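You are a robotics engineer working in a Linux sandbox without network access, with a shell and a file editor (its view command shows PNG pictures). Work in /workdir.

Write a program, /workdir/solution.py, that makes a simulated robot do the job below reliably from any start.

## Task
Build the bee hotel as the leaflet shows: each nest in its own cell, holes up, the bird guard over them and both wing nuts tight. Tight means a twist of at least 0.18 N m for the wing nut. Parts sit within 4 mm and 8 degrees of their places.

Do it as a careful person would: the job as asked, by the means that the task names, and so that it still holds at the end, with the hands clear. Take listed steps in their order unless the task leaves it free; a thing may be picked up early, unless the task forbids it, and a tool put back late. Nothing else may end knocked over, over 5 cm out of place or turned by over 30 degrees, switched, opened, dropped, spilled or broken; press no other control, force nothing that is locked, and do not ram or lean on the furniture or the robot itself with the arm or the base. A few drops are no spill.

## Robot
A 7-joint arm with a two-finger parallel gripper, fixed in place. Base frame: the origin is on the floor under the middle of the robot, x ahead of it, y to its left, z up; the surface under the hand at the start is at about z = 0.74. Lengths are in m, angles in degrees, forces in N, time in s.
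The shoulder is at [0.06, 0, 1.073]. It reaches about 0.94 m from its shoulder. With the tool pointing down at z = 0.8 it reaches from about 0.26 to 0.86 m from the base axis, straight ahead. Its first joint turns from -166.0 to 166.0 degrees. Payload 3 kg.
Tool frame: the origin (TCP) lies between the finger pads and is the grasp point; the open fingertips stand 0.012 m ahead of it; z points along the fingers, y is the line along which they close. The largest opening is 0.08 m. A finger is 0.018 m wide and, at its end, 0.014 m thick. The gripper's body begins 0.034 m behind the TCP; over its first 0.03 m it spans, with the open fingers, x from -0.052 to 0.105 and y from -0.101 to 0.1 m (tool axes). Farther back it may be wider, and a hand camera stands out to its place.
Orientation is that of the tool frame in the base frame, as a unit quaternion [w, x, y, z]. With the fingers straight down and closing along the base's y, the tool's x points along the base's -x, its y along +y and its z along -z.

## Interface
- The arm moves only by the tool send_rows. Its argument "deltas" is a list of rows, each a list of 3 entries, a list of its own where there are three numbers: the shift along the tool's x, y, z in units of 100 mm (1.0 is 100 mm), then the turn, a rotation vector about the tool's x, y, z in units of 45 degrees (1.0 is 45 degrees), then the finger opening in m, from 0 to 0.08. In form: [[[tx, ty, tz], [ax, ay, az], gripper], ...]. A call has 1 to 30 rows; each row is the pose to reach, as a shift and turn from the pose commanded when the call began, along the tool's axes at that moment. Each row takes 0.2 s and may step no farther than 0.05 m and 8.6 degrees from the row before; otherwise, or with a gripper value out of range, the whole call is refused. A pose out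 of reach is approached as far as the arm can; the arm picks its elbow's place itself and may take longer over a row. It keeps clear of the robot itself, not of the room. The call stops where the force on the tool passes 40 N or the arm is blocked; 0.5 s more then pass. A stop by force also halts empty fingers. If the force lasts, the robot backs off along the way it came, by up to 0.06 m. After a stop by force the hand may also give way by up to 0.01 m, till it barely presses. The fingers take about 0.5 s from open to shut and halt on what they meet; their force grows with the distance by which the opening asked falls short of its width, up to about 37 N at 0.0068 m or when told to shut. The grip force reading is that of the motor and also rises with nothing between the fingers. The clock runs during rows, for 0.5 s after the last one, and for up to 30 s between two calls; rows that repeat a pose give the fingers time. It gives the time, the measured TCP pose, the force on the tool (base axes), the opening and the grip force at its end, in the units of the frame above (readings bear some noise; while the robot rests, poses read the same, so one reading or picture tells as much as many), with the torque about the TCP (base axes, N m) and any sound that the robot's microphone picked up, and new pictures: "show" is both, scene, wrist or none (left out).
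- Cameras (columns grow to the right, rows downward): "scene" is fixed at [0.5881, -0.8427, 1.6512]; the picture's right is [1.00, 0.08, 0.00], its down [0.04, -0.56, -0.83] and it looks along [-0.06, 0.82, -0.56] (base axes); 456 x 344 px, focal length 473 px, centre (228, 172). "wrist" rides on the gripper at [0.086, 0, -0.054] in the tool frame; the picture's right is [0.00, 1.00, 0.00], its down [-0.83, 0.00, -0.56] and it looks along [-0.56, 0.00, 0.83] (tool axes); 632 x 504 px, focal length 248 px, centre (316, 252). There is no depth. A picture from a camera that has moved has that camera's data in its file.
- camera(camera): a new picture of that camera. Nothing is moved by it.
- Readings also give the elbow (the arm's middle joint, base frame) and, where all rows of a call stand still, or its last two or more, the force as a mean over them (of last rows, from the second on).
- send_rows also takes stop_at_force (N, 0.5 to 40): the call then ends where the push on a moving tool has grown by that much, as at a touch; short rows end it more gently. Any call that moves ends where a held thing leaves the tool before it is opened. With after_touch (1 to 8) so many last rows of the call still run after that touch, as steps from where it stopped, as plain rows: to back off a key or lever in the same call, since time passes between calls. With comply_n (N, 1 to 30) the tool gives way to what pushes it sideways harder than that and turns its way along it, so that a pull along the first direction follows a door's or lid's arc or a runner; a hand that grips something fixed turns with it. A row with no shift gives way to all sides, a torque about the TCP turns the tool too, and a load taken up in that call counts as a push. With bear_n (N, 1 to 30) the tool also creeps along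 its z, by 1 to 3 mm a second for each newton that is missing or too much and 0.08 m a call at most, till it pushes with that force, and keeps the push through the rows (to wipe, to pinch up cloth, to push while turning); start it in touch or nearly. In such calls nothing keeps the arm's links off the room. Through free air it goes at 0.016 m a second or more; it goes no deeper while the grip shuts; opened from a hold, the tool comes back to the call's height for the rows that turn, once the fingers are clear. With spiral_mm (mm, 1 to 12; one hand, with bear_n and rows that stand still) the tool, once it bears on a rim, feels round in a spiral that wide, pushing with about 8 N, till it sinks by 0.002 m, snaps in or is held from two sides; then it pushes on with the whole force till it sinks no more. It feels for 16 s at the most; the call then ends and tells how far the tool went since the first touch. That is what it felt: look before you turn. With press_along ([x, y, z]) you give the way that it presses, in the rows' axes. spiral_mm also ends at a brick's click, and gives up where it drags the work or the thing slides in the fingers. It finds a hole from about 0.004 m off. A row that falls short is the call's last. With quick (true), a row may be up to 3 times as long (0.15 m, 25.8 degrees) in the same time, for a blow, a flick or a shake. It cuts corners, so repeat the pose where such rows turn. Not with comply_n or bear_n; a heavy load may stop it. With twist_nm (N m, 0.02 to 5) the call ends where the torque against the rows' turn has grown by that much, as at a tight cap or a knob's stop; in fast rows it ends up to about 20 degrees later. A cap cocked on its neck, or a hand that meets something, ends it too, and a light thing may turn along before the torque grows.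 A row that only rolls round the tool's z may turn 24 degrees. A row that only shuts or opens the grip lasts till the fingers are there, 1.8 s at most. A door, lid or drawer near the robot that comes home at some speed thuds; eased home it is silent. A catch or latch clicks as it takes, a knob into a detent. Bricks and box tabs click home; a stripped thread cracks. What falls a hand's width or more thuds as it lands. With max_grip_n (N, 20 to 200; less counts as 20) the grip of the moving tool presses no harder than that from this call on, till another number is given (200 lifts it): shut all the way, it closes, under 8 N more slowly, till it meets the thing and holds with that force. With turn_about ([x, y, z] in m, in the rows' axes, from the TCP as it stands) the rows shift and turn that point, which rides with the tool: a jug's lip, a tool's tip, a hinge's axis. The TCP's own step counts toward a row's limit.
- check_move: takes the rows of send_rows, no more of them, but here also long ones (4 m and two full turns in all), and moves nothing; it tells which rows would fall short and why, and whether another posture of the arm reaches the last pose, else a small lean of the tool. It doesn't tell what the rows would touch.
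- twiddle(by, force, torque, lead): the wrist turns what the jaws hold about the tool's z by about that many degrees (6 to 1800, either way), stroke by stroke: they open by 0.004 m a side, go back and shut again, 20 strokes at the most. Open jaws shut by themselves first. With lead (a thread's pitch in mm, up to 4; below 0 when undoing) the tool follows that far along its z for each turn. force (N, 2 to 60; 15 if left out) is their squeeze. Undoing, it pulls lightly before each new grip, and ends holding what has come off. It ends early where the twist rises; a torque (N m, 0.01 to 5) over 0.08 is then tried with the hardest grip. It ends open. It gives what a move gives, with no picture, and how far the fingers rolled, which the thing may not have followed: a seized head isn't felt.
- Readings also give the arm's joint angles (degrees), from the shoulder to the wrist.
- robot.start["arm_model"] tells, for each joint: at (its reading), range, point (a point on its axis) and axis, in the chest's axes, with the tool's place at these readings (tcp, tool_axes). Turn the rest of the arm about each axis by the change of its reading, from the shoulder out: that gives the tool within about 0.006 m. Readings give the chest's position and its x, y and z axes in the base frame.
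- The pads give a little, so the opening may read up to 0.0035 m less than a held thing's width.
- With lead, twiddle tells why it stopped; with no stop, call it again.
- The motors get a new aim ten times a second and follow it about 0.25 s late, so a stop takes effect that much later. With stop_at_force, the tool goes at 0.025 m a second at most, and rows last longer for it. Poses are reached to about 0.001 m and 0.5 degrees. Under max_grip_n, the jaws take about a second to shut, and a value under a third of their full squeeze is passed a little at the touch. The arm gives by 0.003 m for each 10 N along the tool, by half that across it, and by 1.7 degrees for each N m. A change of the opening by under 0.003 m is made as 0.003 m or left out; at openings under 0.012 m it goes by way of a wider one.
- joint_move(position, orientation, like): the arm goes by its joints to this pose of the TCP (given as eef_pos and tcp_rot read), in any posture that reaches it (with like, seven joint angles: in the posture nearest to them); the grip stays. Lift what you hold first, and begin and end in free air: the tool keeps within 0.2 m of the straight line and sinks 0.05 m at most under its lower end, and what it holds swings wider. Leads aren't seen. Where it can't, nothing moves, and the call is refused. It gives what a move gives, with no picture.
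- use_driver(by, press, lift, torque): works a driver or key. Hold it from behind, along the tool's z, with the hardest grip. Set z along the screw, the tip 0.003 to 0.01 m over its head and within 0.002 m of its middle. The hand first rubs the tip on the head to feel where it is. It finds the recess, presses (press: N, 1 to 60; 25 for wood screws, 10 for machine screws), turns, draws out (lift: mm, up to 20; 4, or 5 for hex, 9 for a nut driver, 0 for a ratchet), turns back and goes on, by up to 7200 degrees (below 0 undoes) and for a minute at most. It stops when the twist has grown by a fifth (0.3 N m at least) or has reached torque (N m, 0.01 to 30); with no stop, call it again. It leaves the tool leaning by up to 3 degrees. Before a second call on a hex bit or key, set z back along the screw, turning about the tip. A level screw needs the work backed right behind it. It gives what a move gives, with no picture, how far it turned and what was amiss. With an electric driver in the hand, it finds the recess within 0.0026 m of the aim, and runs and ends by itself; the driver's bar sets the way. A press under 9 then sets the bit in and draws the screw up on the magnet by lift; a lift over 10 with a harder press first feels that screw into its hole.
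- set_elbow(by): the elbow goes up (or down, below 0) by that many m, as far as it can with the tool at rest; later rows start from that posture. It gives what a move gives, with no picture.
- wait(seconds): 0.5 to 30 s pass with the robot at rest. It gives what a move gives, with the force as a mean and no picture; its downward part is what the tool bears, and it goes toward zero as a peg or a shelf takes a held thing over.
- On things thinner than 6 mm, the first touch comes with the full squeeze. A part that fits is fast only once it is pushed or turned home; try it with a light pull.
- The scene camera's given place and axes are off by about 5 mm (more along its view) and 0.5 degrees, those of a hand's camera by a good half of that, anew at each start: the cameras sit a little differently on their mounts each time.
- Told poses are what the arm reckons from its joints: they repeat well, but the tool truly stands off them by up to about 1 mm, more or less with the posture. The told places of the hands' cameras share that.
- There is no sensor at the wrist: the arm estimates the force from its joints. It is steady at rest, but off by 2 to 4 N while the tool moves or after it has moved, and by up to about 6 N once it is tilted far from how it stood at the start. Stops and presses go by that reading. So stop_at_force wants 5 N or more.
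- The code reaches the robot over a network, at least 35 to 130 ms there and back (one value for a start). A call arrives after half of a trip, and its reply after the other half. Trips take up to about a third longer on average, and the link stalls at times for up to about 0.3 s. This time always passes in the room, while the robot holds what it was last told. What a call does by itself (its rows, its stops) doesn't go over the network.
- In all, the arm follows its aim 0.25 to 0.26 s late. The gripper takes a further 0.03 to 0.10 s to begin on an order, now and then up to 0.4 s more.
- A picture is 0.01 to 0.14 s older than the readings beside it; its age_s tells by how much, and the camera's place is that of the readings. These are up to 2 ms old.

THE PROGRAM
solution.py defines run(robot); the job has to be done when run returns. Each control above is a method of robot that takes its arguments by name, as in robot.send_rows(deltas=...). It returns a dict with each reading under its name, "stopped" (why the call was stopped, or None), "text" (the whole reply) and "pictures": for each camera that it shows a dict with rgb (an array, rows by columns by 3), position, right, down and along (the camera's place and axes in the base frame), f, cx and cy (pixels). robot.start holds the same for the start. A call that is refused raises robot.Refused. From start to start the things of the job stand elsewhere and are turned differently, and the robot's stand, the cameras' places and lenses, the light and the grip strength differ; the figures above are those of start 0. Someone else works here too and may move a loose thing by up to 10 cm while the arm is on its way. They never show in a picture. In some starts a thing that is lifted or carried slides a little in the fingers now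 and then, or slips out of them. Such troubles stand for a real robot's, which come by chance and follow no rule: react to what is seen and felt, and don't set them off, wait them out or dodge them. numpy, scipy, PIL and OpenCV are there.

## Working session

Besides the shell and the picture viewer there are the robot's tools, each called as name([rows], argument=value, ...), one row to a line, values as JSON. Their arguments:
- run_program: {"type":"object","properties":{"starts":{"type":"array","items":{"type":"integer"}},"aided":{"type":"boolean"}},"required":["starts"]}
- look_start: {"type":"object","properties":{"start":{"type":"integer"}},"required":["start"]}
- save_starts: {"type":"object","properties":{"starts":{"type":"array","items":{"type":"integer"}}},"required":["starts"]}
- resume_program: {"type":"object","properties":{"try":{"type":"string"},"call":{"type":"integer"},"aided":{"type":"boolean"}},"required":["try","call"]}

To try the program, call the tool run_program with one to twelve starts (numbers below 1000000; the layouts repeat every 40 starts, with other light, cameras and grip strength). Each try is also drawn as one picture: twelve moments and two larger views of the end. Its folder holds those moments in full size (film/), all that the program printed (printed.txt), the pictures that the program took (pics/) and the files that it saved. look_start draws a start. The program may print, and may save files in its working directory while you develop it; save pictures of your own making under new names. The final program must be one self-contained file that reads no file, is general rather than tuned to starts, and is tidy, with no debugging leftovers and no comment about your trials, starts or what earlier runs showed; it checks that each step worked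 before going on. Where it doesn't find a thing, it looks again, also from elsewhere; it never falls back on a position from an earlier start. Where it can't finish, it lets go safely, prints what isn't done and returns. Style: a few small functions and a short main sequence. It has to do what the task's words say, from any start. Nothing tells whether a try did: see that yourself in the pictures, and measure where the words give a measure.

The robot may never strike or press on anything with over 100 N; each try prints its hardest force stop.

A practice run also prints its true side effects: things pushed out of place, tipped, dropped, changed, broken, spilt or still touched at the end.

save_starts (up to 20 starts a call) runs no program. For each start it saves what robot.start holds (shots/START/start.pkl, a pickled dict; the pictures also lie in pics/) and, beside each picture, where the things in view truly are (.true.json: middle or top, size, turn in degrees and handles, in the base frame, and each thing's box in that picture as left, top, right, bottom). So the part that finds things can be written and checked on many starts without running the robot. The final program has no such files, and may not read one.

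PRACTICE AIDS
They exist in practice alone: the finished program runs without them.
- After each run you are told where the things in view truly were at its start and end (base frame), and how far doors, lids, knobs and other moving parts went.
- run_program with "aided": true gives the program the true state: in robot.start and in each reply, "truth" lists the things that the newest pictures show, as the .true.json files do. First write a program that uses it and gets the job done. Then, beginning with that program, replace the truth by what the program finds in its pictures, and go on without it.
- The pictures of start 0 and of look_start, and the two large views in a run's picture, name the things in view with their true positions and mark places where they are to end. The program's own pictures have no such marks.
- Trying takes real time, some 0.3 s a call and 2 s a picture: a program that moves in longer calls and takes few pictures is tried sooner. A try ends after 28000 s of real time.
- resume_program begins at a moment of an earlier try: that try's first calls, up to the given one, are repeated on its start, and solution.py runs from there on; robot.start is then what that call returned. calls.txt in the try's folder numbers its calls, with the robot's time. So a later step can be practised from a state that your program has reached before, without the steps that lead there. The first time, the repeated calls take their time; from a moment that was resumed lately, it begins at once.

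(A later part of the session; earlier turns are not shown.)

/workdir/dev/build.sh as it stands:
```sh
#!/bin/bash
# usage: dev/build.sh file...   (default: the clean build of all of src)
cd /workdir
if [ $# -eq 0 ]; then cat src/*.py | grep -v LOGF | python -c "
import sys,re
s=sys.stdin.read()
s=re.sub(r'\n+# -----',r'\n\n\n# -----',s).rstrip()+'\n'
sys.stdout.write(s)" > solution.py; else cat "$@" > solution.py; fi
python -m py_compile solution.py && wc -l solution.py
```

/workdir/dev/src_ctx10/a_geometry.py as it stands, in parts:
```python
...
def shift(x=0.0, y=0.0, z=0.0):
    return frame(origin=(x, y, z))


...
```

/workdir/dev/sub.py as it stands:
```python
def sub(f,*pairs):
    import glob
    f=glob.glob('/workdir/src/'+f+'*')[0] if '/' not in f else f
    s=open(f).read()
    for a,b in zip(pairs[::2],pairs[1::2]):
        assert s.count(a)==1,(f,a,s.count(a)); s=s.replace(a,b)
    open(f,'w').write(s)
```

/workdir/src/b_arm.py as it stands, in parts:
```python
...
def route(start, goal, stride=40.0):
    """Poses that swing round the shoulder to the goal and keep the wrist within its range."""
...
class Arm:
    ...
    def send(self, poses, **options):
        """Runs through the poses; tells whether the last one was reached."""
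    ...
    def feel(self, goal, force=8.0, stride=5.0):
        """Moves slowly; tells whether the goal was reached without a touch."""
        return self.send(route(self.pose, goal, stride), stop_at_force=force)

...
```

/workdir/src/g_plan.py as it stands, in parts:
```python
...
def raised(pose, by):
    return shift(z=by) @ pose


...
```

```bash
cd /workdir && cat src/a_geometry.py src/b_arm.py
```

```text
"""Builds the bee hotel of the leaflet with a wrist camera and edge models of its parts.

Lengths are in mm and angles in degrees; poses are 4 x 4 matrices.
"""
from contextlib import suppress
from dataclasses import dataclass
from functools import cached_property, lru_cache
from itertools import product

import cv2
import numpy as np
from scipy.spatial.distance import cdist
from scipy.spatial.transform import Rotation

TABLE = 740.0
UP = np.array([0.0, 0.0, 1.0])


# ---------------------------------------------------------------- geometry

def frame(axes=np.eye(3), origin=(0, 0, 0)):
    pose = np.eye(4)
    pose[:3, :3], pose[:3, 3] = axes, origin
    return pose


def shift(x=0.0, y=0.0, z=0.0):
    return frame(origin=(x, y, z))


def turn(x=0.0, y=0.0, z=0.0):
    return frame(cv2.Rodrigues(np.radians([x, y, z]))[0])


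def nudge(six):
    return shift(*six[:3]) @ turn(*six[3:])


def inverse(pose):
    return frame(pose[:3, :3].T, -pose[:3, :3].T @ pose[:3, 3])


def apply(pose, points):
    return np.asarray(points, float) @ pose[:3, :3].T + pose[:3, 3]


def six_of(pose):
    return np.r_[pose[:3, 3], Rotation.from_matrix(pose[:3, :3]).as_rotvec(degrees=True)]


def norm(vectors):
    return np.linalg.norm(vectors, axis=-1)


def unit(vectors):
    return vectors / (norm(vectors)[..., None] + 1e-12)


def cross(a, b):
    return np.array([a[1] * b[2] - a[2] * b[1], a[2] * b[0] - a[0] * b[2], a[0] * b[1] - a[1] * b[0]])


def bearing(vector):
    return np.degrees(np.arctan2(vector[1], vector[0]))


def heading(degrees):
    return np.array([np.cos(np.radians(degrees)), np.sin(np.radians(degrees)), 0.0])


def wrap(degrees, low=-180.0):
    return (degrees - low) % 360 + low


def angle_between(a, b):
    return np.degrees(np.arccos(min(1.0, max(-1.0, a @ b))))


def angle_about(axis, start, end):
    return np.degrees(np.arctan2(cross(start, end) @ axis, start @ end))


def spot(pose):
    return pose[:3, 3]


def apart(a, b):
    """The level distance between two poses."""
    return norm(a[:2, 3] - b[:2, 3])


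def standing(x, y, z, yaw):
    return shift(x, y, z) @ turn(z=yaw)


def pointing(yaw, pitch=0.0):
    """The hand's axes: fingers down, the camera behind them, and raised by the pitch."""
    return turn(z=yaw) @ turn(y=180) @ turn(y=pitch)


# ---------------------------------------------------------------- the arm

SHOULDER = np.array([60.0, 0.0, 1073.0])
UPPER_ARM, FOREARM = 326.6, 392.8
CAMERA = frame([[0, -0.8266, -0.5629], [1, 0, 0], [0, -0.5629, 0.8266]], (86, 0, -54))
OPEN = 80.0


class Trouble(Exception):
    """A step did not go as planned."""


def posture(hand):
    """The joint angles for a pose of the hand, and the places of knuckle, wrist, the wrist's bulge and elbow."""
    fingers = hand[:3, 2]
    knuckle = spot(hand) - 207 * fingers - SHOULDER
    fore = unit(knuckle * [1, 1, 0])
    for _ in range(6):
        across = unit(fore - (fore @ fingers) * fingers)
        wrist = knuckle - 88 * across
        out, rise = unit(wrist * [1, 1, 0]), np.arcsin(wrist[2] / norm(wrist))
        span = np.clip(norm(wrist), 150, UPPER_ARM + FOREARM - 0.5)
        upper = rise + np.arccos((UPPER_ARM**2 + span**2 - FOREARM**2) / (2 * UPPER_ARM * span))
        lower = rise - np.arccos((FOREARM**2 + span**2 - UPPER_ARM**2) / (2 * FOREARM * span)) - 0.211
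        fore = out * np.cos(lower) + [0, 0, np.sin(lower)]
    hinge = unit(cross(fore, fingers))
    joints = [bearing(out), 75.4 - np.degrees(upper), 0.0, np.degrees(upper - lower) + 14.6, angle_about(fore, cross(UP, out), hinge),
              angle_between(fore, fingers), wrap(angle_about(fingers, -across, hand[:3, 0]), -225)]
    elbow = UPPER_ARM * (out * np.cos(upper) + UP * np.sin(upper))
    return np.array(joints), np.array([knuckle, wrist, wrist + 65 * hinge, elbow]) + SHOULDER


def strain(hand):
    """How far a pose lies outside the arm's comfortable range; below 0 it lies inside."""
    joints, links = posture(hand)
    span = norm(links[1] - SHOULDER)
    return max(span - 711, 255 - span, joints[1] - 92, abs(joints[4]) - 120,
               7 - joints[5], joints[5] - 165, joints[6] - 100, -190 - joints[6], abs(polar(hand)[5] - 45) - 150)


def lean(hand):
    return angle_between(hand[:3, 2], -UP)


def polar(hand):
    """Radius, azimuth and height of the hand about the shoulder, its two leans and its spin."""
    reach = spot(hand) - SHOULDER
    local = turn(z=-bearing(reach)) @ hand
    leans = unit(cross(local[:3, 2], UP)) * lean(hand)
    spin = wrap(bearing(-(turn(*-leans) @ local)[:3, 0]), -135)
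    return np.array([norm(reach[:2]), bearing(reach), hand[2, 3], *leans[:2], spin])


def from_polar(radius, azimuth, height, lean_x, lean_y, spin):
    return standing(*SHOULDER[:2], height, azimuth) @ shift(radius) @ turn(lean_x, lean_y) @ pointing(spin)


def route(start, goal, stride=40.0):
    """Poses that swing round the shoulder to the goal and keep the wrist within its range."""
    a, b = polar(start), polar(goal)
    change = b - a
    way = norm([change[0], np.radians(change[1]) * max(a[0], b[0]), change[2]])
    swing = abs(change[1] + change[5]) + norm(change[3:5]) + abs(change[1]) * max(norm(a[3:5]), norm(b[3:5])) / 57
    count = int(max(way / stride, swing / 8, -change[2] / 14)) + 1
    return [from_polar(*(a + change * (k + 1) / count)) for k in range(count)]


def camera_pose(picture):
    axes = Rotation.from_matrix(np.c_[picture["right"], picture["down"], picture["along"]])
    return frame(axes.as_matrix(), 1000 * np.asarray(picture["position"]))


class Arm:
    """Sends rows and keeps track of the hand's pose, its opening and its camera's mount."""

    def __init__(self, robot):
        self.robot, self.mount, self.aim = robot, CAMERA, OPEN
        self.note(robot.start)
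        told = camera_pose(robot.start["pictures"]["wrist"]) @ inverse(CAMERA)
        self.bias = shift(*(spot(self.pose) - spot(told)))

    def note(self, reply, goal=None):
        axes = Rotation.from_quat(np.roll(reply["tcp_rot"], -1)).as_matrix()
        self.reply, self.gap = reply, 1000 * reply["opening"]
        arrived = goal is not None and not reply["stopped"] and "out of reach" not in reply["text"]
        self.pose = goal if arrived else frame(axes, 1000 * np.asarray(reply["eef_pos"]))
        return arrived

    def send(self, poses, **options):
        """Runs through the poses; tells whether the last one was reached."""
        for first in range(0, len(poses), 22):
            batch = poses[first:first + 22]
            steps = [six_of(inverse(self.pose) @ pose) for pose in batch]
            rows = [[list(step[:3] / 100), list(step[3:] / 45), self.aim / 1000] for step in steps]
            if not self.note(self.robot.send_rows(deltas=rows, **options), batch[-1]):
                if "left the tool" in self.reply["text"]:
                    raise Trouble("a part slipped out of the fingers")
                return False
        return True

    def go(self, *goals):
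        """Moves through free air and comes to rest."""
        poses = [self.pose]
        for goal in goals:
            if abs(goal - poses[-1]).max() > 1e-3:
                poses += route(poses[-1], goal) + [goal]
        if not self.send(poses[1:] + poses[-1:]):
            raise Trouble(f"the arm did not arrive ({self.reply['stopped'] or 'out of reach'})")

    def unwind(self, goal):
        """Goes to a pose by the joints, into the posture that the routes are planned for."""
        quaternion = np.roll(Rotation.from_matrix(goal[:3, :3]).as_quat(), 1)
        self.note(self.robot.joint_move(position=list(spot(goal) / 1000), orientation=list(quaternion), like=list(posture(goal)[0])))

    def raise_elbow(self):
        """Lifts an elbow that has sagged to one side back to where the plans reckon with it."""
        sag = posture(self.pose)[1][-1, 2] - 1000 * self.reply["elbow"][2]
        if sag > 12:
            self.note(self.robot.set_elbow(by=sag / 1000), self.pose)

    def feel(self, goal, force=8.0, stride=5.0):
        """Moves slowly; tells whether the goal was reached without a touch."""
        return self.send(route(self.pose, goal, stride), stop_at_force=force)

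    def roll(self, degrees, sink=0.0, stride=12.0, **options):
        """Turns about the fingers' axis; tells whether the whole turn was made."""
        shares = np.linspace(0, 1, 2 + int(abs(degrees) / stride))
        return self.send([self.pose @ nudge(share * np.array([0, 0, sink, 0, 0, degrees])) for share in (*shares[1:], 1)], **options)

    def twist_at_rest(self):
        self.note(self.robot.wait(seconds=0.6), self.pose)
        return self.reply["wrist_torque"][2]

    def grip(self, opening):
        self.aim = min(opening, OPEN)
        self.send([self.pose] * 2)

    def look(self):
        picture = self.robot.camera(camera="wrist")["pictures"]["wrist"]
        self.pose = self.bias @ camera_pose(picture) @ inverse(CAMERA)
        return View(picture, self)
```

```bash
cd /workdir && python - <<'E'
import sys
sys.path.insert(0,'dev')
from sub import sub
sub('i_', '''        arm.feel(raised(hand, -5), 6, 2)
        arm.send(route(arm.pose, shift(*pull) @ arm.pose, 5), stop_at_force=20)
''','''        arm.feel(raised(hand, -8), 6, 2)
        pressed = raised(arm.pose, -3)
        arm.send([pressed, *route(pressed, shift(*pull) @ pressed, 5)], stop_at_force=25)
''')
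E
dev/build.sh; cat src/h_bench.py src/j_main.py; cat dev/forcedrag.py dev/drop3.py
```

```text
1644 solution.py
# ---------------------------------------------------------------- the bench

class Bench:
    """The arm, the things that it knows of, and the one that it holds."""

    def __init__(self, robot, kinds):
        scene = camera_pose(robot.start["pictures"]["scene"])
        self.middle = spot(scene) + scene[:3, 2] * (TABLE - scene[2, 3]) / scene[2, 2]
        self.things = [Thing(kind, shift(*self.middle), lost=True) for kind in kinds]
        self.arm, self.case = Arm(robot), self.things[0]
        self.table = self.held = self.grasp = None

    def besides(self, *things):
        """The other things whose places are known."""
        return [other for other in self.things
                if other not in things and not (other if other.seat is None else self.case).lost]

    def riders(self, thing):
        return [part for part in self.things if part.seat is not None and thing is self.case]

    def travel(self, goal):
        """Goes to a pose by the first way that keeps the hand and its load clear of everything,
        and feels its way once it is lower than the tops of the nests."""
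        arm, obstacles = self.arm, Obstacles(self.besides(self.held))
        loads = [(self.held.shape, inverse(self.grasp))] if self.held else []

        def room(hand):
            return min([obstacles.room_for_arm(hand, max(arm.gap, arm.aim)),
                        *(obstacles.room(shape, hand @ pose) for shape, pose in loads)])

        def hang(hand):
            return max(hand[2, 3] - lowest(shape, hand @ pose) for shape, pose in [(hand_shape(0), np.eye(4)), *loads])

        over = raised(goal, max(0, TABLE + 97 + hang(goal) - goal[2, 3]))
        needed = min(12, 0.7 * min(room(arm.pose), room(over)) - 1.5)
        cruise = TABLE + (110 + 35 * self.held.fallen if loads else 170) + max(hang(arm.pose), hang(goal))
        for corners in detours(arm.pose, over, cruise):
            poses = [pose for a, b in zip([arm.pose, *corners], corners) for pose in route(a, b, 15)]
            if room(goal) > 1.5 and all(strain(pose) < 6 and room(pose) > needed for pose in poses):
                arm.go(*corners)
                if lean(goal) > 25:
                    arm.raise_elbow()
                if over[2, 3] > goal[2, 3] and not arm.feel(goal):
                    raise Trouble("the hand met something on its way down")
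                return
        raise Trouble("there is no clear way for the arm")

    def look(self):
        view = self.arm.look()
        if self.held:
            self.held.pose = self.arm.pose @ inverse(self.grasp)
        return view

    def look_at(self, point, distance, spins):
        """Pictures of a point from several sides, as far as the arm gets there."""
        views = []
        for spin in spins:
            hand = viewpoint(point, distance, spin, self.besides(self.held))
            if hand is not None:
                self.travel(hand)
                views.append(self.look())
        return views

    def sweep(self, radius=570, spin=90):
        """Pictures along an arc high over the table."""
        azimuths, views = bearing(self.middle - SHOULDER) + np.linspace(-56, 52, 8), []
        for azimuth in azimuths if polar(self.arm.pose)[1] < azimuths[4] else azimuths[::-1]:
            axes, eye = pointing(azimuth + spin, 19), SHOULDER + radius * heading(azimuth) + 52 * UP
            self.travel(shift(*(eye - spot(axes @ CAMERA))) @ axes)
            views.append(self.look())
        return views

    def place(self, thing, pose):
        """Notes a thing's pose. The case stands on the table, and a fallen part is not sunk into what it lies on."""
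        thing.pose, thing.lost = raised(pose, TABLE - pose[2, 3] if thing is self.case else 0), False
        if thing.fallen:
            floor = support(thing.middle, self.besides(thing)) if thing.kind in (SPACER, NUT) else TABLE
            thing.pose = raised(pose, max(0, floor - lowest(thing.shape, pose)))
        for part in self.riders(thing):
            part.pose = thing.pose @ part.seat

    def refit(self, thing, views, across=5):
        """Brings a thing's pose up to date; tells whether the views show it about where it was."""
        slack = (across, across, 1.5 * (thing.kind is SPACER and not thing.fallen), 0, 0, 0.8 * across)
        if thing.kind is NUT:
            slack = (across, across, *((2, 6, 6) if thing.fallen else (2, 0, 0)), 2 * across)
        pose, share = tightest_fit(thing.shape, thing.pose, views, [slack, *thing.kind.upsets], self.besides(thing))
        for yaw in range(-80, 81, 20) if thing.kind is NUT and not thing.fallen and share < 0.75 else ():
            turned, merit = fit(thing.shape, thing.pose @ turn(z=yaw), views, slack, self.besides(thing))
            if merit > share + 0.04:
                pose, share = turned, merit
        expected = not thing.lost and norm(apply(pose, thing.shape.middle) - thing.middle) < 3
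        there = share > (thing.kind.least_share if expected else 0.55)
        if there:
            self.place(thing, pose)
        return there

    def expect(self, thing, views):
        if thing.seat is not None:
            self.expect(self.case, views)
        if not self.refit(thing, views):
            thing.lost, thing.seat = True, None
            raise Trouble(f"the {thing.kind.name} is not where it was")

    def discover(self, things, views, radius=650):
        """Looks in the views for those of the things that are lost, round their last places."""
        for thing in (thing for thing in things if thing.lost and views):
            found = find(thing.kind, views, self.besides(thing), self.table, thing.middle, radius, self.riders(thing))
            if found:
                self.place(thing, found.pose)

    def review(self, point):
        """Looks anew at the loose things near a point."""
        views = self.look_at(np.r_[point[:2], TABLE + 45], 300, (-45, 45, 135))
        near = [thing for thing in self.things if thing.seat is None and thing is not self.held
                and thing.kind is not LEAFLET and norm(thing.middle[:2] - point[:2]) < 220]
        for thing in near if views else []:
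            thing.lost = not self.refit(thing, views)
        self.discover(near, views, 200)

    def doubt(self, things):
        """Forgets where some things are and looks for them over the whole table."""
        views = self.sweep()
        for thing in things:
            thing.lost = True
        self.discover(things, views, 800)

    def search(self, thing):
        """Looks for a lost thing round its last place, the case and the board, and along arcs over the whole table."""
        last, board = thing.pose, next(other for other in self.things if other.kind is BOARD)
        for landmark, arc in ((thing, (570, 90)), (self.case, (480, -60)), (board, (680, 150))):
            if thing.lost:
                thing.pose = shift(*(landmark.middle - thing.middle)) @ thing.pose
                self.review(thing.middle)
            if thing.lost:
                thing.pose = last
                self.discover([thing, *self.things], self.sweep(*arc), 800)
        if thing.lost:
            raise Trouble(f"the {thing.kind.name} is nowhere to be seen")


def calibrate(case, views):
    case.pose, _ = fit(case.shape, case.pose, views, (8, 8, 0, 0, 0, 3, 3, 3, 4, 0.5, 0.5, 0.5))


def survey(bench):
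    """Finds the case and the leaflet, measures the camera's mount on the case, and finds all else."""
    case, leaflet = bench.things[:2]
    views = bench.sweep()
    bench.table = table_outline(views, bench.middle)
    bench.discover([case], views)
    bench.search(case)
    calibrate(case, views)
    bench.discover([leaflet], views)
    bench.search(leaflet)
    rounds = bench.look_at(apply(case.pose, (0, 25, 82)), 270, (150, 60, -30, -90))
    calibrate(case, rounds)
    bench.table = table_outline(views, bench.middle)
    bench.discover(bench.things, views + rounds)
    for thing in bench.things:
        bench.search(thing)
    return True


# ---------------------------------------------------------------- the job

STUDS = (-61, 61)
STEPS = [(LONG, shift(0, 0, 12.5)), (SHORT, standing(-29, 0, 12.5, 90)), (SHORT, standing(29, 0, 12.5, 90)),
         *((SPACER, shift(0, y, 82.5)) for y in STUDS),
         (LOG, shift(0, 93.5, 12.5)), (REED, shift(0, 29, 12.5)), (PALE, shift(-58, 29, 12.5)), (RED, shift(58, 29, 12.5)),
         (BROWN, shift(0, -29, 12.5)), (GREY, shift(-58, -29, 12.5)), (REED, shift(58, -29, 12.5)),
         (GUARD, shift(0, 0, 120.5))]
KINDS = [CASE, LEAFLET, LONG, SHORT, SHORT, BOARD, GUARD, LOG, PALE, RED, GREY, BROWN, REED, REED, NUT, NUT, SPACER, SPACER]


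def give_up(bench, trouble):
    with suppress(Trouble, bench.arm.robot.Refused):
        free_hand(bench)
    left = [thing.kind.name for thing in bench.things if thing.kind.grasps and thing.seat is None]
    print(f"Not finished: {trouble}. Not built in: {', '.join(left) or 'nothing'}.")


def run(robot):
    bench = Bench(robot, KINDS)
    try:
        persist(bench, survey)
        for kind, seat in STEPS:
            persist(bench, build_in, kind, seat)
        for y in STUDS:
            persist(bench, screw_on, shift(0, y, 142))
        print("The bee hotel is built and both wing nuts are tight.")
    except Trouble as trouble:
        give_up(bench, trouble)

# ---- dev: drag each dropped thing once before anything else
_mw=make_way; _dragged=set()
def make_way(b,t):
    if id(t) in _dropped and id(t) not in _dragged:
        _dragged.add(id(t))
        if drag_free(b,t): return True
    return _mw(b,t)

# ---- dev: let held things go somewhere on the carry
_send=Arm.send; _dropped=set(); _rng=[None]
def _sd(s,poses,**k):
    b=_B[0]
    if b.held and len(poses)>9 and not k and id(b.held) not in _dropped and b.held.kind in DROP and not b.held.fallen:
        if _rng[0] is None: _rng[0]=np.random.default_rng(int(abs(b.case.pose[0,3])*100))
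        n=int(_rng[0].integers(3,len(poses)-3)); flat=len(_dropped)<FLAT
        _dropped.add(id(b.held))
        if flat:
            p=free_places(b.held,b.besides(b.held),b.table)[1]; b.travel(from_polar(*polar(p)[:2],TABLE+150,0,0,_rng[0].uniform(0,90))); s.go(s.pose@turn(x=35)); poses=[s.pose]*3; n=0
        else: _send(s,poses[:n])
        s.aim=s.gap+10
        try: _send(s,poses[n:n+3])
        except Trouble: pass
        log('=== DEV DROP',b.held.kind.name,n,len(poses)); raise Trouble('dev drop')
    return _send(s,poses,**k)
Arm.send=_sd
```

run_program(starts=[87,88,89,90,91,92,93,94])

```text
start 87: the program ran to its end; ended at 798 s after 470 calls; force stops 0; side effects: none; picture: runs/052_start87/film.png
truly, at the start (base frame, m): bee hotel case middle [0.443, 0.408, 0.814], turned -50.0 degrees; long divider middle [0.571, 0.203, 0.79], turned -45.0 degrees; short divider middle [0.507, 0.179, 0.79], turned -45.0 degrees; spacer middle [0.754, 0.287, 0.762], turned -17.0 degrees; short divider middle [0.466, 0.138, 0.79], turned -45.0 degrees; spacer middle [0.713, 0.115, 0.759], turned -59.0 degrees; pale nest block middle [0.109, 0.665, 0.785], turned 117.0 degrees; reed bundle middle [-0.056, 0.644, 0.785], turned 179.0 degrees; red nest block middle [0.238, 0.537, 0.785], turned 47.0 degrees; grey nest block middle [0.401, 0.611, 0.785], turned 83.0 degrees; brown nest block middle [0.164, 0.421, 0.785], turned 104.0 degrees; reed bundle middle [0.347, 0.55, 0.785], turned 134.0 degrees; nest log middle [0.242, 0.763, 0.785], turned 124.0 degrees; bird guard middle [0.705, 0.306, 0.748], turned -33.0 degrees; wing nut middle [0.617, 0.069, 0.772], turned -45.0 degrees; wing nut middle [0.576, 0.028, 0.772], turned -45.0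 degrees
truly, at the end (base frame, m): bee hotel case middle [0.443, 0.407, 0.814], turned -50.0 degrees; long divider middle [0.416, 0.384, 0.788], turned -50.0 degrees; short divider middle [0.398, 0.407, 0.788], turned -141.0 degrees; short divider middle [0.435, 0.363, 0.788], turned -140.0 degrees; pale nest block middle [0.402, 0.447, 0.798], turned 130.0 degrees; reed bundle middle [0.439, 0.403, 0.798], turned -141.0 degrees; red nest block middle [0.475, 0.358, 0.798], turned 40.0 degrees; grey nest block middle [0.357, 0.411, 0.798], turned 129.0 degrees; brown nest block middle [0.393, 0.367, 0.798], turned 39.0 degrees; reed bundle middle [0.431, 0.32, 0.798], turned 113.0 degrees; nest log middle [0.488, 0.444, 0.798], turned 73.0 degrees; bird guard middle [0.416, 0.385, 0.869], turned -51.0 degrees; wing nut middle [0.463, 0.423, 0.888], turned -105.0 degrees; wing nut middle [0.369, 0.346, 0.888], turned -83.0 degrees; leaflet middle [0.572, 0.673, 0.873], turned -44.0 degrees; divider board middle [0.548, 0.138, 0.754], turned -45.0 degrees
The bee hotel is built and both wing nuts are tight.

start 88: the program ran to its end; ended at 1083 s after 606 calls; force stops 0; side effects: none; picture: runs/052_start88/film.png
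truly, at the start (base frame, m): bee hotel case middle [0.462, 0.43, 0.814], turned 158.0 degrees; long divider middle [0.594, 0.15, 0.79], turned -44.0 degrees; short divider middle [0.531, 0.124, 0.79], turned -44.0 degrees; spacer middle [0.629, 0.289, 0.762], turned -154.0 degrees; short divider middle [0.491, 0.082, 0.79], turned -44.0 degrees; spacer middle [0.623, 0.233, 0.764], turned 171.0 degrees; pale nest block middle [0.399, 0.188, 0.785], turned -88.0 degrees; reed bundle middle [0.026, 0.706, 0.785], turned 137.0 degrees; red nest block middle [0.262, 0.528, 0.785], turned 150.0 degrees; grey nest block middle [0.349, 0.587, 0.785], turned 167.0 degrees; brown nest block middle [0.254, 0.346, 0.785], turned -72.0 degrees; reed bundle middle [0.368, 0.696, 0.785], turned -118.0 degrees; nest log middle [0.141, 0.643, 0.785], turned -175.0 degrees; bird guard middle [0.698, 0.255, 0.748], turned -34.0 degrees; wing nut middle [0.643, 0.017, 0.772], turned -44.0 degrees; wing nut middle [0.603, -0.025, 0.772], turned -44.0 degrees
truly, at the end (base frame, m): bee hotel case middle [0.463, 0.43, 0.814], turned 157.0 degrees; long divider middle [0.477, 0.463, 0.788], turned 157.0 degrees; short divider middle [0.45, 0.474, 0.788], turned -112.0 degrees; short divider middle [0.503, 0.451, 0.788], turned -113.0 degrees; spacer middle [0.453, 0.406, 0.842], turned -151.0 degrees; pale nest block middle [0.518, 0.414, 0.798], turned -22.0 degrees; reed bundle middle [0.434, 0.511, 0.798], turned 77.0 degrees; red nest block middle [0.413, 0.458, 0.798], turned 157.0 degrees; grey nest block middle [0.542, 0.467, 0.798], turned -113.0 degrees; brown nest block middle [0.487, 0.489, 0.798], turned -113.0 degrees; reed bundle middle [0.466, 0.436, 0.798],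 turned -140.0 degrees; nest log middle [0.44, 0.375, 0.798], turned 66.0 degrees; bird guard middle [0.476, 0.463, 0.869], turned -23.0 degrees; wing nut middle [0.453, 0.407, 0.888], turned 131.0 degrees; leaflet middle [0.755, 0.537, 0.873], turned -51.0 degrees; divider board middle [0.573, 0.084, 0.754], turned -44.0 degrees
The bee hotel is built and both wing nuts are tight.

start 89: the program ran to its end; ended at 820 s after 461 calls; force stops 0; side effects: none; picture: runs/052_start89/film.png
truly, at the start (base frame, m): bee hotel case middle [0.432, 0.471, 0.814], turned 40.0 degrees; long divider middle [0.535, 0.238, 0.79], turned -45.0 degrees; short divider middle [0.472, 0.214, 0.79], turned -45.0 degrees; spacer middle [0.479, 0.173, 0.774], turned 147.0 degrees; short divider middle [0.431, 0.173, 0.79], turned -45.0 degrees; spacer middle [0.612, 0.066, 0.759], turned -148.0 degrees; pale nest block middle [0.326, 0.31, 0.785], turned -80.0 degrees; reed bundle middle [0.222, 0.383, 0.785], turned -153.0 degrees; red nest block middle [0.222, 0.604, 0.785], turned -130.0 degrees; grey nest block middle [0.031, 0.73, 0.785], turned 26.0 degrees; brown nest block middle [0.143, 0.449, 0.785], turned 1.0 degrees; reed bundle middle [0.056, 0.618, 0.785], turned 59.0 degrees; nest log middle [0.342, 0.619, 0.785], turned -69.0 degrees; bird guard middle [0.698, 0.293, 0.748], turned -125.0 degrees; wing nut middle [0.582, 0.104, 0.772], turned -45.0 degrees; wing nut middle [0.541, 0.063, 0.772], turned -45.0 degrees
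truly, at the end (base frame, m): bee hotel case middle [0.449, 0.53, 0.814], turned 21.0 degrees; long divider middle [0.462, 0.497, 0.788], turned -159.0 degrees; short divider middle [0.488, 0.507, 0.788], turned -69.0 degrees; short divider middle [0.434, 0.487, 0.788], turned -69.0 degrees; spacer middle [0.483, 0.439, 0.842], turned -176.0 degrees; pale nest block middle [0.397, 0.503, 0.798], turned -160.0 degrees; reed bundle middle [0.525, 0.489, 0.798], turned 168.0 degrees; red nest block middle [0.504, 0.545, 0.798], turned 111.0 degrees; grey nest block middle [0.417, 0.45, 0.798], turned -70.0 degrees; brown nest block middle [0.473, 0.47, 0.798], turned 21.0 degrees; reed bundle middle [0.451, 0.525, 0.798], turned -131.0 degrees; nest log middle [0.429, 0.583, 0.798], turned -99.0 degrees; bird guard middle [0.462, 0.497, 0.869], turned -159.0 degrees; wing nut middle [0.483, 0.44, 0.888], turned 161.0 degrees; wing nut middle [0.44, 0.554, 0.888], turned 157.0 degrees; leaflet middle [0.547, 0.733, 0.873], turned -48.0 degrees
The bee hotel is built and both wing nuts are tight.

start 90: the program ran to its end; ended at 779 s after 443 calls; force stops 0; side effects: none; picture: runs/052_start90/film.png
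truly, at the start (base frame, m): bee hotel case middle [0.538, 0.53, 0.814], turned -53.0 degrees; long divider middle [0.641, 0.274, 0.79], turned -45.0 degrees; short divider middle [0.578, 0.25, 0.79], turned -45.0 degrees; spacer middle [0.39, 0.406, 0.759], turned 61.0 degrees; short divider middle [0.537, 0.209, 0.79], turned -45.0 degrees; spacer middle [0.622, 0.354, 0.759], turned -3.0 degrees; pale nest block middle [0.33, 0.618, 0.785], turned -148.0 degrees; reed bundle middle [0.239, 0.716, 0.785], turned 144.0 degrees; red nest block middle [0.345, 0.745, 0.785], turned -28.0 degrees; grey nest block middle [0.306, 0.474, 0.785], turned 104.0 degrees; brown nest block middle [0.472, 0.718, 0.785], turned 10.0 degrees; reed bundle middle [0.073, 0.754, 0.785], turned -74.0 degrees; nest log middle [0.231, 0.536, 0.785], turned 111.0 degrees; bird guard middle [0.737, 0.389, 0.748], turned -41.0 degrees; wing nut middle [0.688, 0.139, 0.772], turned -45.0 degrees; wing nut middle [0.647, 0.098, 0.772], turned -45.0 degrees
truly, at the end (base frame, m): bee hotel case middle [0.538, 0.53, 0.814], turned -53.0 degrees; long divider middle [0.51, 0.509, 0.788], turned -53.0 degrees; short divider middle [0.528, 0.486, 0.788], turned -143.0 degrees; spacer middle [0.461, 0.472, 0.842], turned 163.0 degrees; short divider middle [0.493, 0.532, 0.788], turned -143.0 degrees; spacer middle [0.559, 0.545, 0.842], turned 3.0 degrees; pale nest block middle [0.499, 0.572, 0.798], turned -143.0 degrees; reed bundle middle [0.522, 0.444, 0.798], turned 106.0 degrees; red nest block middle [0.568, 0.48, 0.798], turned 37.0 degrees; grey nest block middle [0.452, 0.537, 0.798], turned 127.0 degrees; brown nest block middle [0.487, 0.492, 0.798], turned -143.0 degrees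; reed bundle middle [0.534, 0.527, 0.798], turned -22.0 degrees; nest log middle [0.584, 0.565, 0.798], turned 67.0 degrees; bird guard middle [0.51, 0.509, 0.869], turned -53.0 degrees; wing nut middle [0.558, 0.545, 0.888], turned -84.0 degrees; wing nut middle [0.461, 0.471, 0.888], turned -74.0 degrees
The bee hotel is built and both wing nuts are tight.

start 91: the program ran to its end; ended at 751 s after 430 calls; force stops 0; side effects: none; picture: runs/052_start91/film.png
truly, at the start (base frame, m): bee hotel case middle [0.51, 0.029, 0.814], turned 19.0 degrees; long divider middle [0.484, -0.256, 0.79], turned -92.0 degrees; short divider middle [0.423, -0.225, 0.79], turned -92.0 degrees; spacer middle [0.594, -0.182, 0.762], turned 69.0 degrees; short divider middle [0.365, -0.222, 0.79], turned -92.0 degrees; spacer middle [0.667, -0.15, 0.762], turned 140.0 degrees; pale nest block middle [0.64, 0.211, 0.785], turned -4.0 degrees; reed bundle middle [0.732, 0.37, 0.785], turned -174.0 degrees; red nest block middle [0.54, 0.419, 0.785], turned 111.0 degrees; grey nest block middle [0.504, 0.283, 0.785], turned 143.0 degrees; brown nest block middle [0.617, 0.294, 0.785], turned -180.0 degrees; reed bundle middle [0.394, 0.261, 0.785], turned -17.0 degrees; nest log middle [0.355, 0.44, 0.785], turned -104.0 degrees; bird guard middle [0.621, -0.225, 0.748], turned -92.0 degrees; wing nut middle [0.416, -0.381, 0.772], turned -92.0 degrees; wing nut middle [0.358, -0.378, 0.772], turned -92.0 degrees
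truly, at the end (base frame, m): bee hotel case middle [0.509, 0.029, 0.814], turned 19.0 degrees; long divider middle [0.521, -0.005, 0.788], turned -161.0 degrees; short divider middle [0.548, 0.005, 0.788], turned -71.0 degrees; short divider middle [0.493, -0.014, 0.788], turned -71.0 degrees; spacer middle [0.541, -0.063, 0.842], turned 144.0 degrees; pale nest block middle [0.456, 0.003, 0.798], turned -71.0 degrees; reed bundle middle [0.511, 0.024, 0.798], turned 56.0 degrees; red nest block middle [0.565, 0.042, 0.798], turned 19.0 degrees; grey nest block middle [0.475, -0.051, 0.798], turned 109.0 degrees; brown nest block middle [0.53, -0.032, 0.798], turned -161.0 degrees; reed bundle middle [0.585, -0.013, 0.798], turned -53.0 degrees; nest log middle [0.489, 0.084, 0.798], turned -120.0 degrees; bird guard middle [0.521, -0.004, 0.869], turned 19.0 degrees; wing nut middle [0.501, 0.053, 0.888], turned 169.0 degrees; wing nut middle [0.54, -0.062, 0.888], turned -6.0 degrees; leaflet middle [0.875, 0.001, 0.873], turned -93.0 degrees
The bee hotel is built and both wing nuts are tight.

start 92: the program ran to its end; ended at 800 s after 478 calls; force stops 0; side effects: none; picture: runs/052_start92/film.png
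truly, at the start (base frame, m): bee hotel case middle [0.307, 0.317, 0.814], turned 46.0 degrees; long divider middle [0.555, 0.142, 0.79], turned -51.0 degrees; short divider middle [0.489, 0.125, 0.79], turned -51.0 degrees; spacer middle [0.524, 0.368, 0.75], turned -31.0 degrees; short divider middle [0.444, 0.089, 0.79], turned -51.0 degrees; spacer middle [0.469, 0.21, 0.759], turned -48.0 degrees; pale nest block middle [0.231, 0.631, 0.785], turned -11.0 degrees; reed bundle middle [0.014, 0.673, 0.785], turned 163.0 degrees; red nest block middle [0.128, 0.498, 0.785], turned 98.0 degrees; grey nest block middle [0.372, 0.616, 0.785], turned -118.0 degrees; brown nest block middle [0.204, 0.455, 0.785], turned 56.0 degrees; reed bundle middle [0.381, 0.46, 0.785], turned -136.0 degrees; nest log middle [0.273, 0.526, 0.785], turned 19.0 degrees; bird guard middle [0.601, 0.336, 0.748], turned -42.0 degrees; wing nut middle [0.587, 0.003, 0.772], turned -51.0 degrees; wing nut middle [0.541, -0.033, 0.772], turned -51.0 degrees
truly, at the end (base frame, m): bee hotel case middle [0.307, 0.316, 0.814], turned 46.0 degrees; long divider middle [0.333, 0.291, 0.788], turned -134.0 degrees; short divider middle [0.353, 0.312, 0.788], turned -44.0 degrees; spacer middle [0.289, 0.334, 0.842], turned 73.0 degrees; short divider middle [0.313, 0.271, 0.788], turned -45.0 degrees; spacer middle [0.376, 0.249, 0.842], turned -80.0 degrees; pale nest block middle [0.27, 0.27, 0.798], turned -44.0 degrees; reed bundle middle [0.31, 0.312, 0.798], turned -2.0 degrees; red nest block middle [0.352, 0.353, 0.798], turned 45.0 degrees; grey nest block middle [0.313, 0.229, 0.798], turned 136.0 degrees; brown nest block middle [0.352, 0.271, 0.798], turned 45.0 degrees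; reed bundle middle [0.394, 0.311, 0.798], turned -135.0 degrees; nest log middle [0.267, 0.356, 0.798], turned 15.0 degrees; bird guard middle [0.333, 0.291, 0.869], turned 46.0 degrees; wing nut middle [0.289, 0.334, 0.888], turned -166.0 degrees; wing nut middle [0.376, 0.249, 0.888], turned -160.0 degrees
The bee hotel is built and both wing nuts are tight.

start 93: the program ran to its end; ended at 15 s after 16 calls; force stops 0; side effects: none; picture: runs/052_start93/film.png
truly, at the start (base frame, m): bee hotel case middle [0.397, 0.575, 0.814], turned -51.0 degrees; long divider middle [0.507, 0.331, 0.79], turned -40.0 degrees; short divider middle [0.446, 0.301, 0.79], turned -40.0 degrees; spacer middle [0.509, 0.289, 0.774], turned -51.0 degrees; short divider middle [0.408, 0.257, 0.79], turned -40.0 degrees; spacer middle [0.242, 0.4, 0.759], turned 88.0 degrees; pale nest block middle [0.27, 0.789, 0.785], turned -139.0 degrees; reed bundle middle [0.107, 0.755, 0.785], turned 81.0 degrees; red nest block middle [-0.078, 0.796, 0.785], turned -30.0 degrees; grey nest block middle [0.063, 0.631, 0.785], turned 24.0 degrees; brown nest block middle [0.148, 0.837, 0.785], turned -112.0 degrees; reed bundle middle [0.218, 0.728, 0.785], turned 60.0 degrees; nest log middle [0.183, 0.52, 0.785], turned 127.0 degrees; bird guard middle [0.668, 0.389, 0.748], turned -52.0 degrees; wing nut middle [0.565, 0.201, 0.772], turned -40.0 degrees; wing nut middle [0.527, 0.156, 0.772], turned -40.0 degrees
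truly, at the end (base frame, m): bee hotel case middle [0.397, 0.575, 0.814], turned -51.0 degrees; long divider middle [0.507, 0.331, 0.79], turned -40.0 degrees; short divider middle [0.446, 0.301, 0.79], turned -40.0 degrees; spacer middle [0.509, 0.289, 0.774], turned -51.0 degrees; short divider middle [0.408, 0.257, 0.79], turned -40.0 degrees; spacer middle [0.242, 0.4, 0.759], turned 88.0 degrees; pale nest block middle [0.27, 0.789, 0.785], turned -139.0 degrees; reed bundle middle [0.107, 0.755, 0.785], turned 81.0 degrees; red nest block middle [-0.078, 0.796, 0.785], turned -30.0 degrees; grey nest block middle [0.063, 0.631, 0.785], turned 24.0 degrees; brown nest block middle [0.148, 0.837, 0.785], turned -112.0 degrees; reed bundle middle [0.218, 0.728, 0.785], turned 60.0 degrees; nest log middle [0.183, 0.52, 0.785], turned 127.0 degrees; bird guard middle [0.668, 0.389, 0.748], turned -52.0 degrees; wing nut middle [0.565, 0.201, 0.772], turned -40.0 degrees; wing nut middle [0.527, 0.156, 0.772], turned -40.0 degrees
Not finished: there is no clear way for the arm. Not built in: long divider, short divider, short divider, bird guard, nest log, pale nest block, red nest block, grey nest block, brown nest block, reed bundle, reed bundle, wing nut, wing nut, spacer, spacer.

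start 94: the program ran to its end; ended at 830 s after 454 calls; force stops 0; side effects: none; picture: runs/052_start94/film.png
truly, at the start (base frame, m): bee hotel case middle [0.434, 0.068, 0.814], turned -6.0 degrees; long divider middle [0.492, -0.253, 0.79], turned -88.0 degrees; short divider middle [0.429, -0.227, 0.79], turned -88.0 degrees; spacer middle [0.712, -0.285, 0.762], turned 154.0 degrees; short divider middle [0.371, -0.23, 0.79], turned -88.0 degrees; spacer middle [0.626, -0.328, 0.762], turned 40.0 degrees; pale nest block middle [0.443, 0.298, 0.785], turned -72.0 degrees; reed bundle middle [0.558, 0.486, 0.785], turned -5.0 degrees; red nest block middle [0.648, 0.054, 0.785], turned 164.0 degrees; grey nest block middle [0.662, 0.179, 0.785], turned 75.0 degrees; brown nest block middle [0.471, 0.541, 0.785], turned -81.0 degrees; reed bundle middle [0.668, 0.31, 0.785], turned -157.0 degrees; nest log middle [0.365, 0.506, 0.785], turned 42.0 degrees; bird guard middle [0.661, -0.251, 0.748], turned -87.0 degrees; wing nut middle [0.435, -0.383, 0.772], turned -88.0 degrees; wing nut middle [0.377, -0.386, 0.772], turned -88.0 degrees
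truly, at the end (base frame, m): bee hotel case middle [0.434, 0.067, 0.814], turned -6.0 degrees; long divider middle [0.431, 0.032, 0.788], turned 174.0 degrees; short divider middle [0.402, 0.035, 0.788], turned 84.0 degrees; spacer middle [0.438, 0.093, 0.842], turned -167.0 degrees; short divider middle [0.459, 0.029, 0.788], turned 84.0 degrees; spacer middle [0.424, -0.029, 0.842], turned 64.0 degrees; pale nest block middle [0.375, 0.067, 0.798], turned 174.0 degrees; reed bundle middle [0.484, -0.004, 0.798], turned -41.0 degrees; red nest block middle [0.49, 0.055, 0.798], turned 84.0 degrees; grey nest block middle [0.37, 0.01, 0.798], turned -6.0 degrees; brown nest block middle [0.427, 0.003, 0.798], turned -96.0 degrees; reed bundle middle [0.433, 0.062, 0.798], turned 64.0 degrees; nest log middle [0.439, 0.124, 0.798], turned 11.0 degrees; bird guard middle [0.431, 0.031, 0.869], turned -6.0 degrees; wing nut middle [0.437, 0.093, 0.888], turned -38.0 degrees; wing nut middle [0.424, -0.029, 0.888], turned -42.0 degrees
The bee hotel is built and both wing nuts are tight.
```

```bash
cd /workdir && cut -c1-260 runs/052_start93/calls.txt; ls runs/052_start93 runs/052_start93/pics; cat src/f_search.py
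```

```text
1 1.0 s send_rows
2 1.8 s send_rows
3 2.9 s send_rows
4 3.7 s send_rows
5 4.7 s send_rows
6 5.6 s send_rows
7 6.6 s send_rows
8 7.4 s send_rows
9 8.5 s send_rows
10 9.3 s send_rows
11 10.3 s send_rows
12 11.1 s send_rows
13 12.2 s send_rows
14 13.0 s send_rows
15 14.1 s send_rows
16 14.9 s send_rows
runs/052_start93:
calls.txt
film
film.png
pics
printed.txt
solution.py

runs/052_start93/pics:
000_scene.json
000_scene.png
000_wrist.json
000_wrist.png
# ---------------------------------------------------------------- finding

def likeness(view, rest, known):
    """Per pixel: how like the face's tint it is, and its weight, which is nil on taller known things."""
    weight = view.steepness.copy()
    for thing in known:
        for corners in (apply(thing.pose, corners) for corners in thing.shape.corners):
            if corners[:, 2].max() > TABLE + rest.levels[-1] + rest.face + 3:
                hull = cv2.convexHull(np.int32(view.pixels(apply(inverse(view.camera), corners)).clip(-9999, 9999)))
                cv2.fillConvexPoly(weight, hull, 0)
                cv2.polylines(weight, [hull], True, 0, 5)
    spread = np.float32([rest.shading, 0.14, 0.13])
    unlike = np.min([(((view.tint - tint) / spread) ** 2).sum(2) for tint in np.atleast_2d(np.float32(rest.tint))], 0)
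    return np.dstack([np.exp(-unlike / 2) * weight, weight])


def ground_map(views, layers, height, centre, cells, grain):
    """The weighted mean of the views' layers on a level plane."""
    x, y = centre[:2] - grain * cells
    plane = np.array([[grain, 0, x], [0, grain, y], [0, 0, height], [0, 0, 1]])
    total = 0
    for view, layer in zip(views, layers):
        lens = np.array([[view.focal, 0, view.centre[0]], [0, view.focal, view.centre[1]], [0, 0, 1]])
        total += cv2.warpPerspective(layer, lens @ inverse(view.camera)[:3] @ plane, (2 * cells + 1,) * 2,
                                     flags=cv2.WARP_INVERSE_MAP | cv2.INTER_LINEAR)
    return total[..., 0] / (total[..., 1] + 1e-3)


def stencil(shape, rest, centre, cells, grain):
    """Weights that compare a thing's face with its holes and its surroundings."""
    plane = np.mgrid[-cells:cells + 1, -cells:cells + 1][::-1].reshape(2, -1).T * grain + centre[:2]
    points = apply(inverse(rest.attitude), np.c_[plane, np.full(len(plane), rest.face - 1.5)])
    gaps, holes = shape.gaps(points), np.zeros(len(points), bool)
    for x, y, z, radius in shape.bores:
        holes |= (norm(points[:, :2] - (x, y)) < radius - 0.4) & (abs(z - rest.face) < 2)
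    parts = [(gaps < 0) & ~holes, (gaps > 0.5) & (gaps < 3 * grain), holes]
    face, *rims = [part / part.sum() for part in parts if part.any()]
    return np.float32(face - np.mean(rims, 0)).reshape(2 * cells + 1, -1)


def sightings(shape, rest, views, known, centre, radius):
    """Likely poses of a shape that lies in the given way, with the contrast of its face at each."""
    skin = apply(rest.attitude, shape.skin)
    face = skin[abs(skin[:, 2] - rest.face) < 7] * [1, 1, 0]
    centred = (face.min(0) + face.max(0)) / 2
    size = norm(face - centred).max()
    grain = max(1.5, size / 55)
    half, cells = int(size / grain) + 4, int((radius + size) / grain)
    weights, layers = stencil(shape, rest, centred, half, grain), [likeness(view, rest, known) for view in views]
    for level in rest.levels:
        ground = ground_map(views, layers, TABLE + level + rest.face, centre, cells, grain)
        best, best_yaw = np.zeros_like(ground), np.zeros_like(ground)
        for yaw in np.arange(0, rest.period, max(4, 250 / size)):
            turned = cv2.warpAffine(weights, cv2.getRotationMatrix2D((half, half), -yaw, 1), weights.shape)
            contrast = cv2.filter2D(ground, -1, turned)
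            best_yaw[contrast > best] = yaw
            best = np.maximum(best, contrast)
        for _ in range(6):
            _, contrast, _, (column, row) = cv2.minMaxLoc(best)
            cv2.circle(best, (column, row), int(np.clip(size, 15, 30) / grain), 0, -1)
            x, y = centre[:2] + grain * (np.array([column, row]) - cells)
            if contrast > 0.12:
                for yaw in best_yaw[row, column] + np.array(rest.unseen_turns):
                    yield standing(x, y, TABLE + level, yaw) @ shift(*-centred) @ rest.attitude, contrast


def strange_ridges(view, known):
    """A view's ridges without those of the known things, once widened and once sharp."""
    ridges = view.ridges.copy()
    for thing in known:
        pixels, normals, _ = view.trace(thing.shape, thing.pose, thing.pose, [other for other in known if other is not thing])
        for (pixel, normal), beside in product(zip(pixels, normals), (-1, 0, 1)):
            along = 4 * normal[::-1] * [1, -1]
            cv2.line(ridges[(round(bearing(normal) / 22.5) + beside) % 8], np.int32(pixel - along), np.int32(pixel + along), 0, 4)
    ridges = [np.maximum(ridge - cv2.blur(ridge, (21, 21)), 0) for ridge in ridges]
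    return [np.stack([cv2.GaussianBlur(cv2.dilate(ridge, np.ones((size, size))), None, size / 2) for ridge in ridges])
            for size in (5, 1)]


def novelty(shape, pose, views, known):
    """The share of a shape's edge points that lie on ridges which the known things don't account for."""
    strengths = []
    for view in views:
        pixels, normals, _ = view.trace(shape, pose, pose, known)
        columns, rows = np.rint(pixels).astype(int).T
        strengths.append(strange_ridges(view, known)[1][direction_of(normals), rows, columns])
    return (np.concatenate(strengths) > 0.05).mean()


def ridge_scores(edges, places, turns, views, ridges):
    """For many poses at once, how well the edge points lie on ridges of their direction."""
    total, axes = 0, np.float32(turns.as_matrix())
    for view, ridge in zip(views, ridges):
        to_camera = np.float32(inverse(view.camera))
        local = np.swapaxes(to_camera[:3, :3] @ axes, 1, 2)
        seen, tangents = edges[:, :3] @ local + np.float32(apply(to_camera, places))[:, None], edges[:, 3:] @ local
        pixels, along = view.pixels(seen).astype(int), tangents - seen * tangents[..., 2:] / seen[..., 2:]
        way = (direction_of(along) + 4) % 8
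        total += np.sqrt(ridge[way, pixels[..., 1].clip(0, 503), pixels[..., 0].clip(0, 631)].mean(1))
    return total


def tumbles(kind, views, known, centre, batch=8000):
    """Likely poses of a thing that came to rest near a place in any attitude, by a narrowing random search.
    A guess is a turn, a level place and the height of the thing's lowest point over the table."""
    dice, shape, count = np.random.default_rng(0), kind.shape, 50 * batch
    edges = np.float32(dice.permutation(shape.contour(np.array([1000, 1100, 1000])))[:60] - np.r_[shape.middle, 0, 0, 0])
    corners = np.vstack(shape.corners) - shape.middle
    wide, sharp = zip(*(strange_ridges(view, known) for view in views))

    def middles(places, turns):
        return np.c_[places[:, :2], TABLE + places[:, 2].clip(0) - (turns.as_matrix()[:, 2] @ corners.T).min(1)]

    def rate(places, turns, ridges):
        return ridge_scores(edges, middles(places, turns), turns, views, ridges) * (norm(places[:, :2] - centre[:2]) < 210)

    tilts = np.degrees(np.arccos(dice.uniform(np.cos(np.radians(kind.most_tilt)), 1, count)))
    turns = Rotation.from_euler("zxz", np.c_[dice.uniform(0, 360, count), tilts, dice.uniform(0, 360, count)], degrees=True)
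    places = np.c_[dice.normal(centre[:2], max(60, 0.75 * norm(corners).max()), (count, 2)), dice.uniform(-80, 130, count).clip(0)]
    scores = [rate(places[k:k + batch], turns[k:k + batch], wide) for k in range(0, count, batch)]
    keep = np.argsort(-np.concatenate(scores))[:batch // 3]
    for spread in np.geomspace(10, 1.5, 15):
        parents = np.repeat(keep, 2 * batch // len(keep))
        steps = dice.normal(0, spread, (len(parents), 6)) * (dice.random((len(parents), 6)) < 0.5)
        steps[::len(parents) // len(keep)] = 0
        places, turns = places[parents] + steps[:, :3], turns[parents] * Rotation.from_rotvec(steps[:, 3:], degrees=True)
        scores = rate(places, turns, wide if spread > 4 else sharp).reshape(len(keep), -1)
        heirs = np.arange(len(keep)) * scores.shape[1] + scores.argmax(1)
        keep = heirs[np.argsort(-scores.max(1))[:int(0.72 * len(keep))]]
    return [frame(axes, middle) @ end @ shift(*-shape.middle) for end in (np.eye(4), turn(x=180))
            for axes, middle in zip(turns[keep].as_matrix(), middles(places[keep], turns[keep]))]


def overlaps(shape, pose, known):
    core = apply(pose, np.vstack([(corners + corners.mean(0)) / 2 for corners in shape.corners]))
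    return any((thing.shape.gaps(apply(inverse(thing.pose), core)) < 0).mean() > 0.15 for thing in known)


def table_outline(views, centre):
    bare = Rest(np.eye(4), 0, (0, 0, 0), 1)
    ground = ground_map(views, [likeness(view, bare, []) for view in views], TABLE, centre, 200, 4)
    outlines, _ = cv2.findContours(np.uint8(ground > 0.4), cv2.RETR_EXTERNAL, cv2.CHAIN_APPROX_SIMPLE)
    return np.float32(centre[:2] + 4 * (cv2.convexHull(max(outlines, key=cv2.contourArea))[:, 0] - 200))


def inside(outline, point):
    return cv2.pointPolygonTest(outline, (float(point[0]), float(point[1])), True)


def find(kind, views, known, table, centre, radius, riders=()):
    """The most convincing thing of a kind, besides the known ones, that the views show near a place.
    The riders are the parts that are built into it."""
    best, found = 0.1, None
    for rest in kind.rests:
        for pose, contrast in sightings(kind.shape, rest, views, known, centre, radius):
            if inside(table, spot(pose)) < -40 or (kind is LEAFLET and apply(inverse(pose), SHOULDER)[1] > 0):
                continue
            nearest = sorted(views, key=lambda view: -view.sight_of(spot(pose)))[:8 if kind is LEAFLET else 3]
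            slacks = [kind.slack, *kind.upsets] if rest is kind.rests[0] or kind is SPACER else [(10, 10, 0, 0, 0, 6), (8, 8, 10, 12, 12, 5)]
            others = [*known, *(Thing(part.kind, pose @ part.seat) for part in riders)]
            pose, share = tightest_fit(kind.shape, pose, nearest, slacks, others)
            LOGF.append((kind.name, rest is kind.rests[0], pose, contrast, share, overlaps(kind.shape, pose, known)))
            if share > 0.48 and contrast * share**2 > best and not overlaps(kind.shape, pose, known):
                best, found = contrast * share**2, Thing(kind, pose)
        if best > 0.25:
            break
        best = max(best, 0.13 * (kind not in (SPACER, NUT)))
    for pose in tumbles(kind, views, known, centre) if best < 0.25 and radius < 300 and kind.grasps else []:
        pose, share = fit(kind.shape, pose, views, (6, 6, 6, 5, 5, 5), known)
        LOGF.append((kind.name, None, pose, 0.5, share, overlaps(kind.shape, pose, known)))
        if share > 0.66 and 0.5 * share**2 > best and Obstacles(known).room(kind.shape, pose) > -5:
            if not overlaps(kind.shape, pose, known) and novelty(kind.shape, pose, views, known) > 0.7:
                best, found = 0.5 * share**2, Thing(kind, pose)
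    return found

LOGF = []
```

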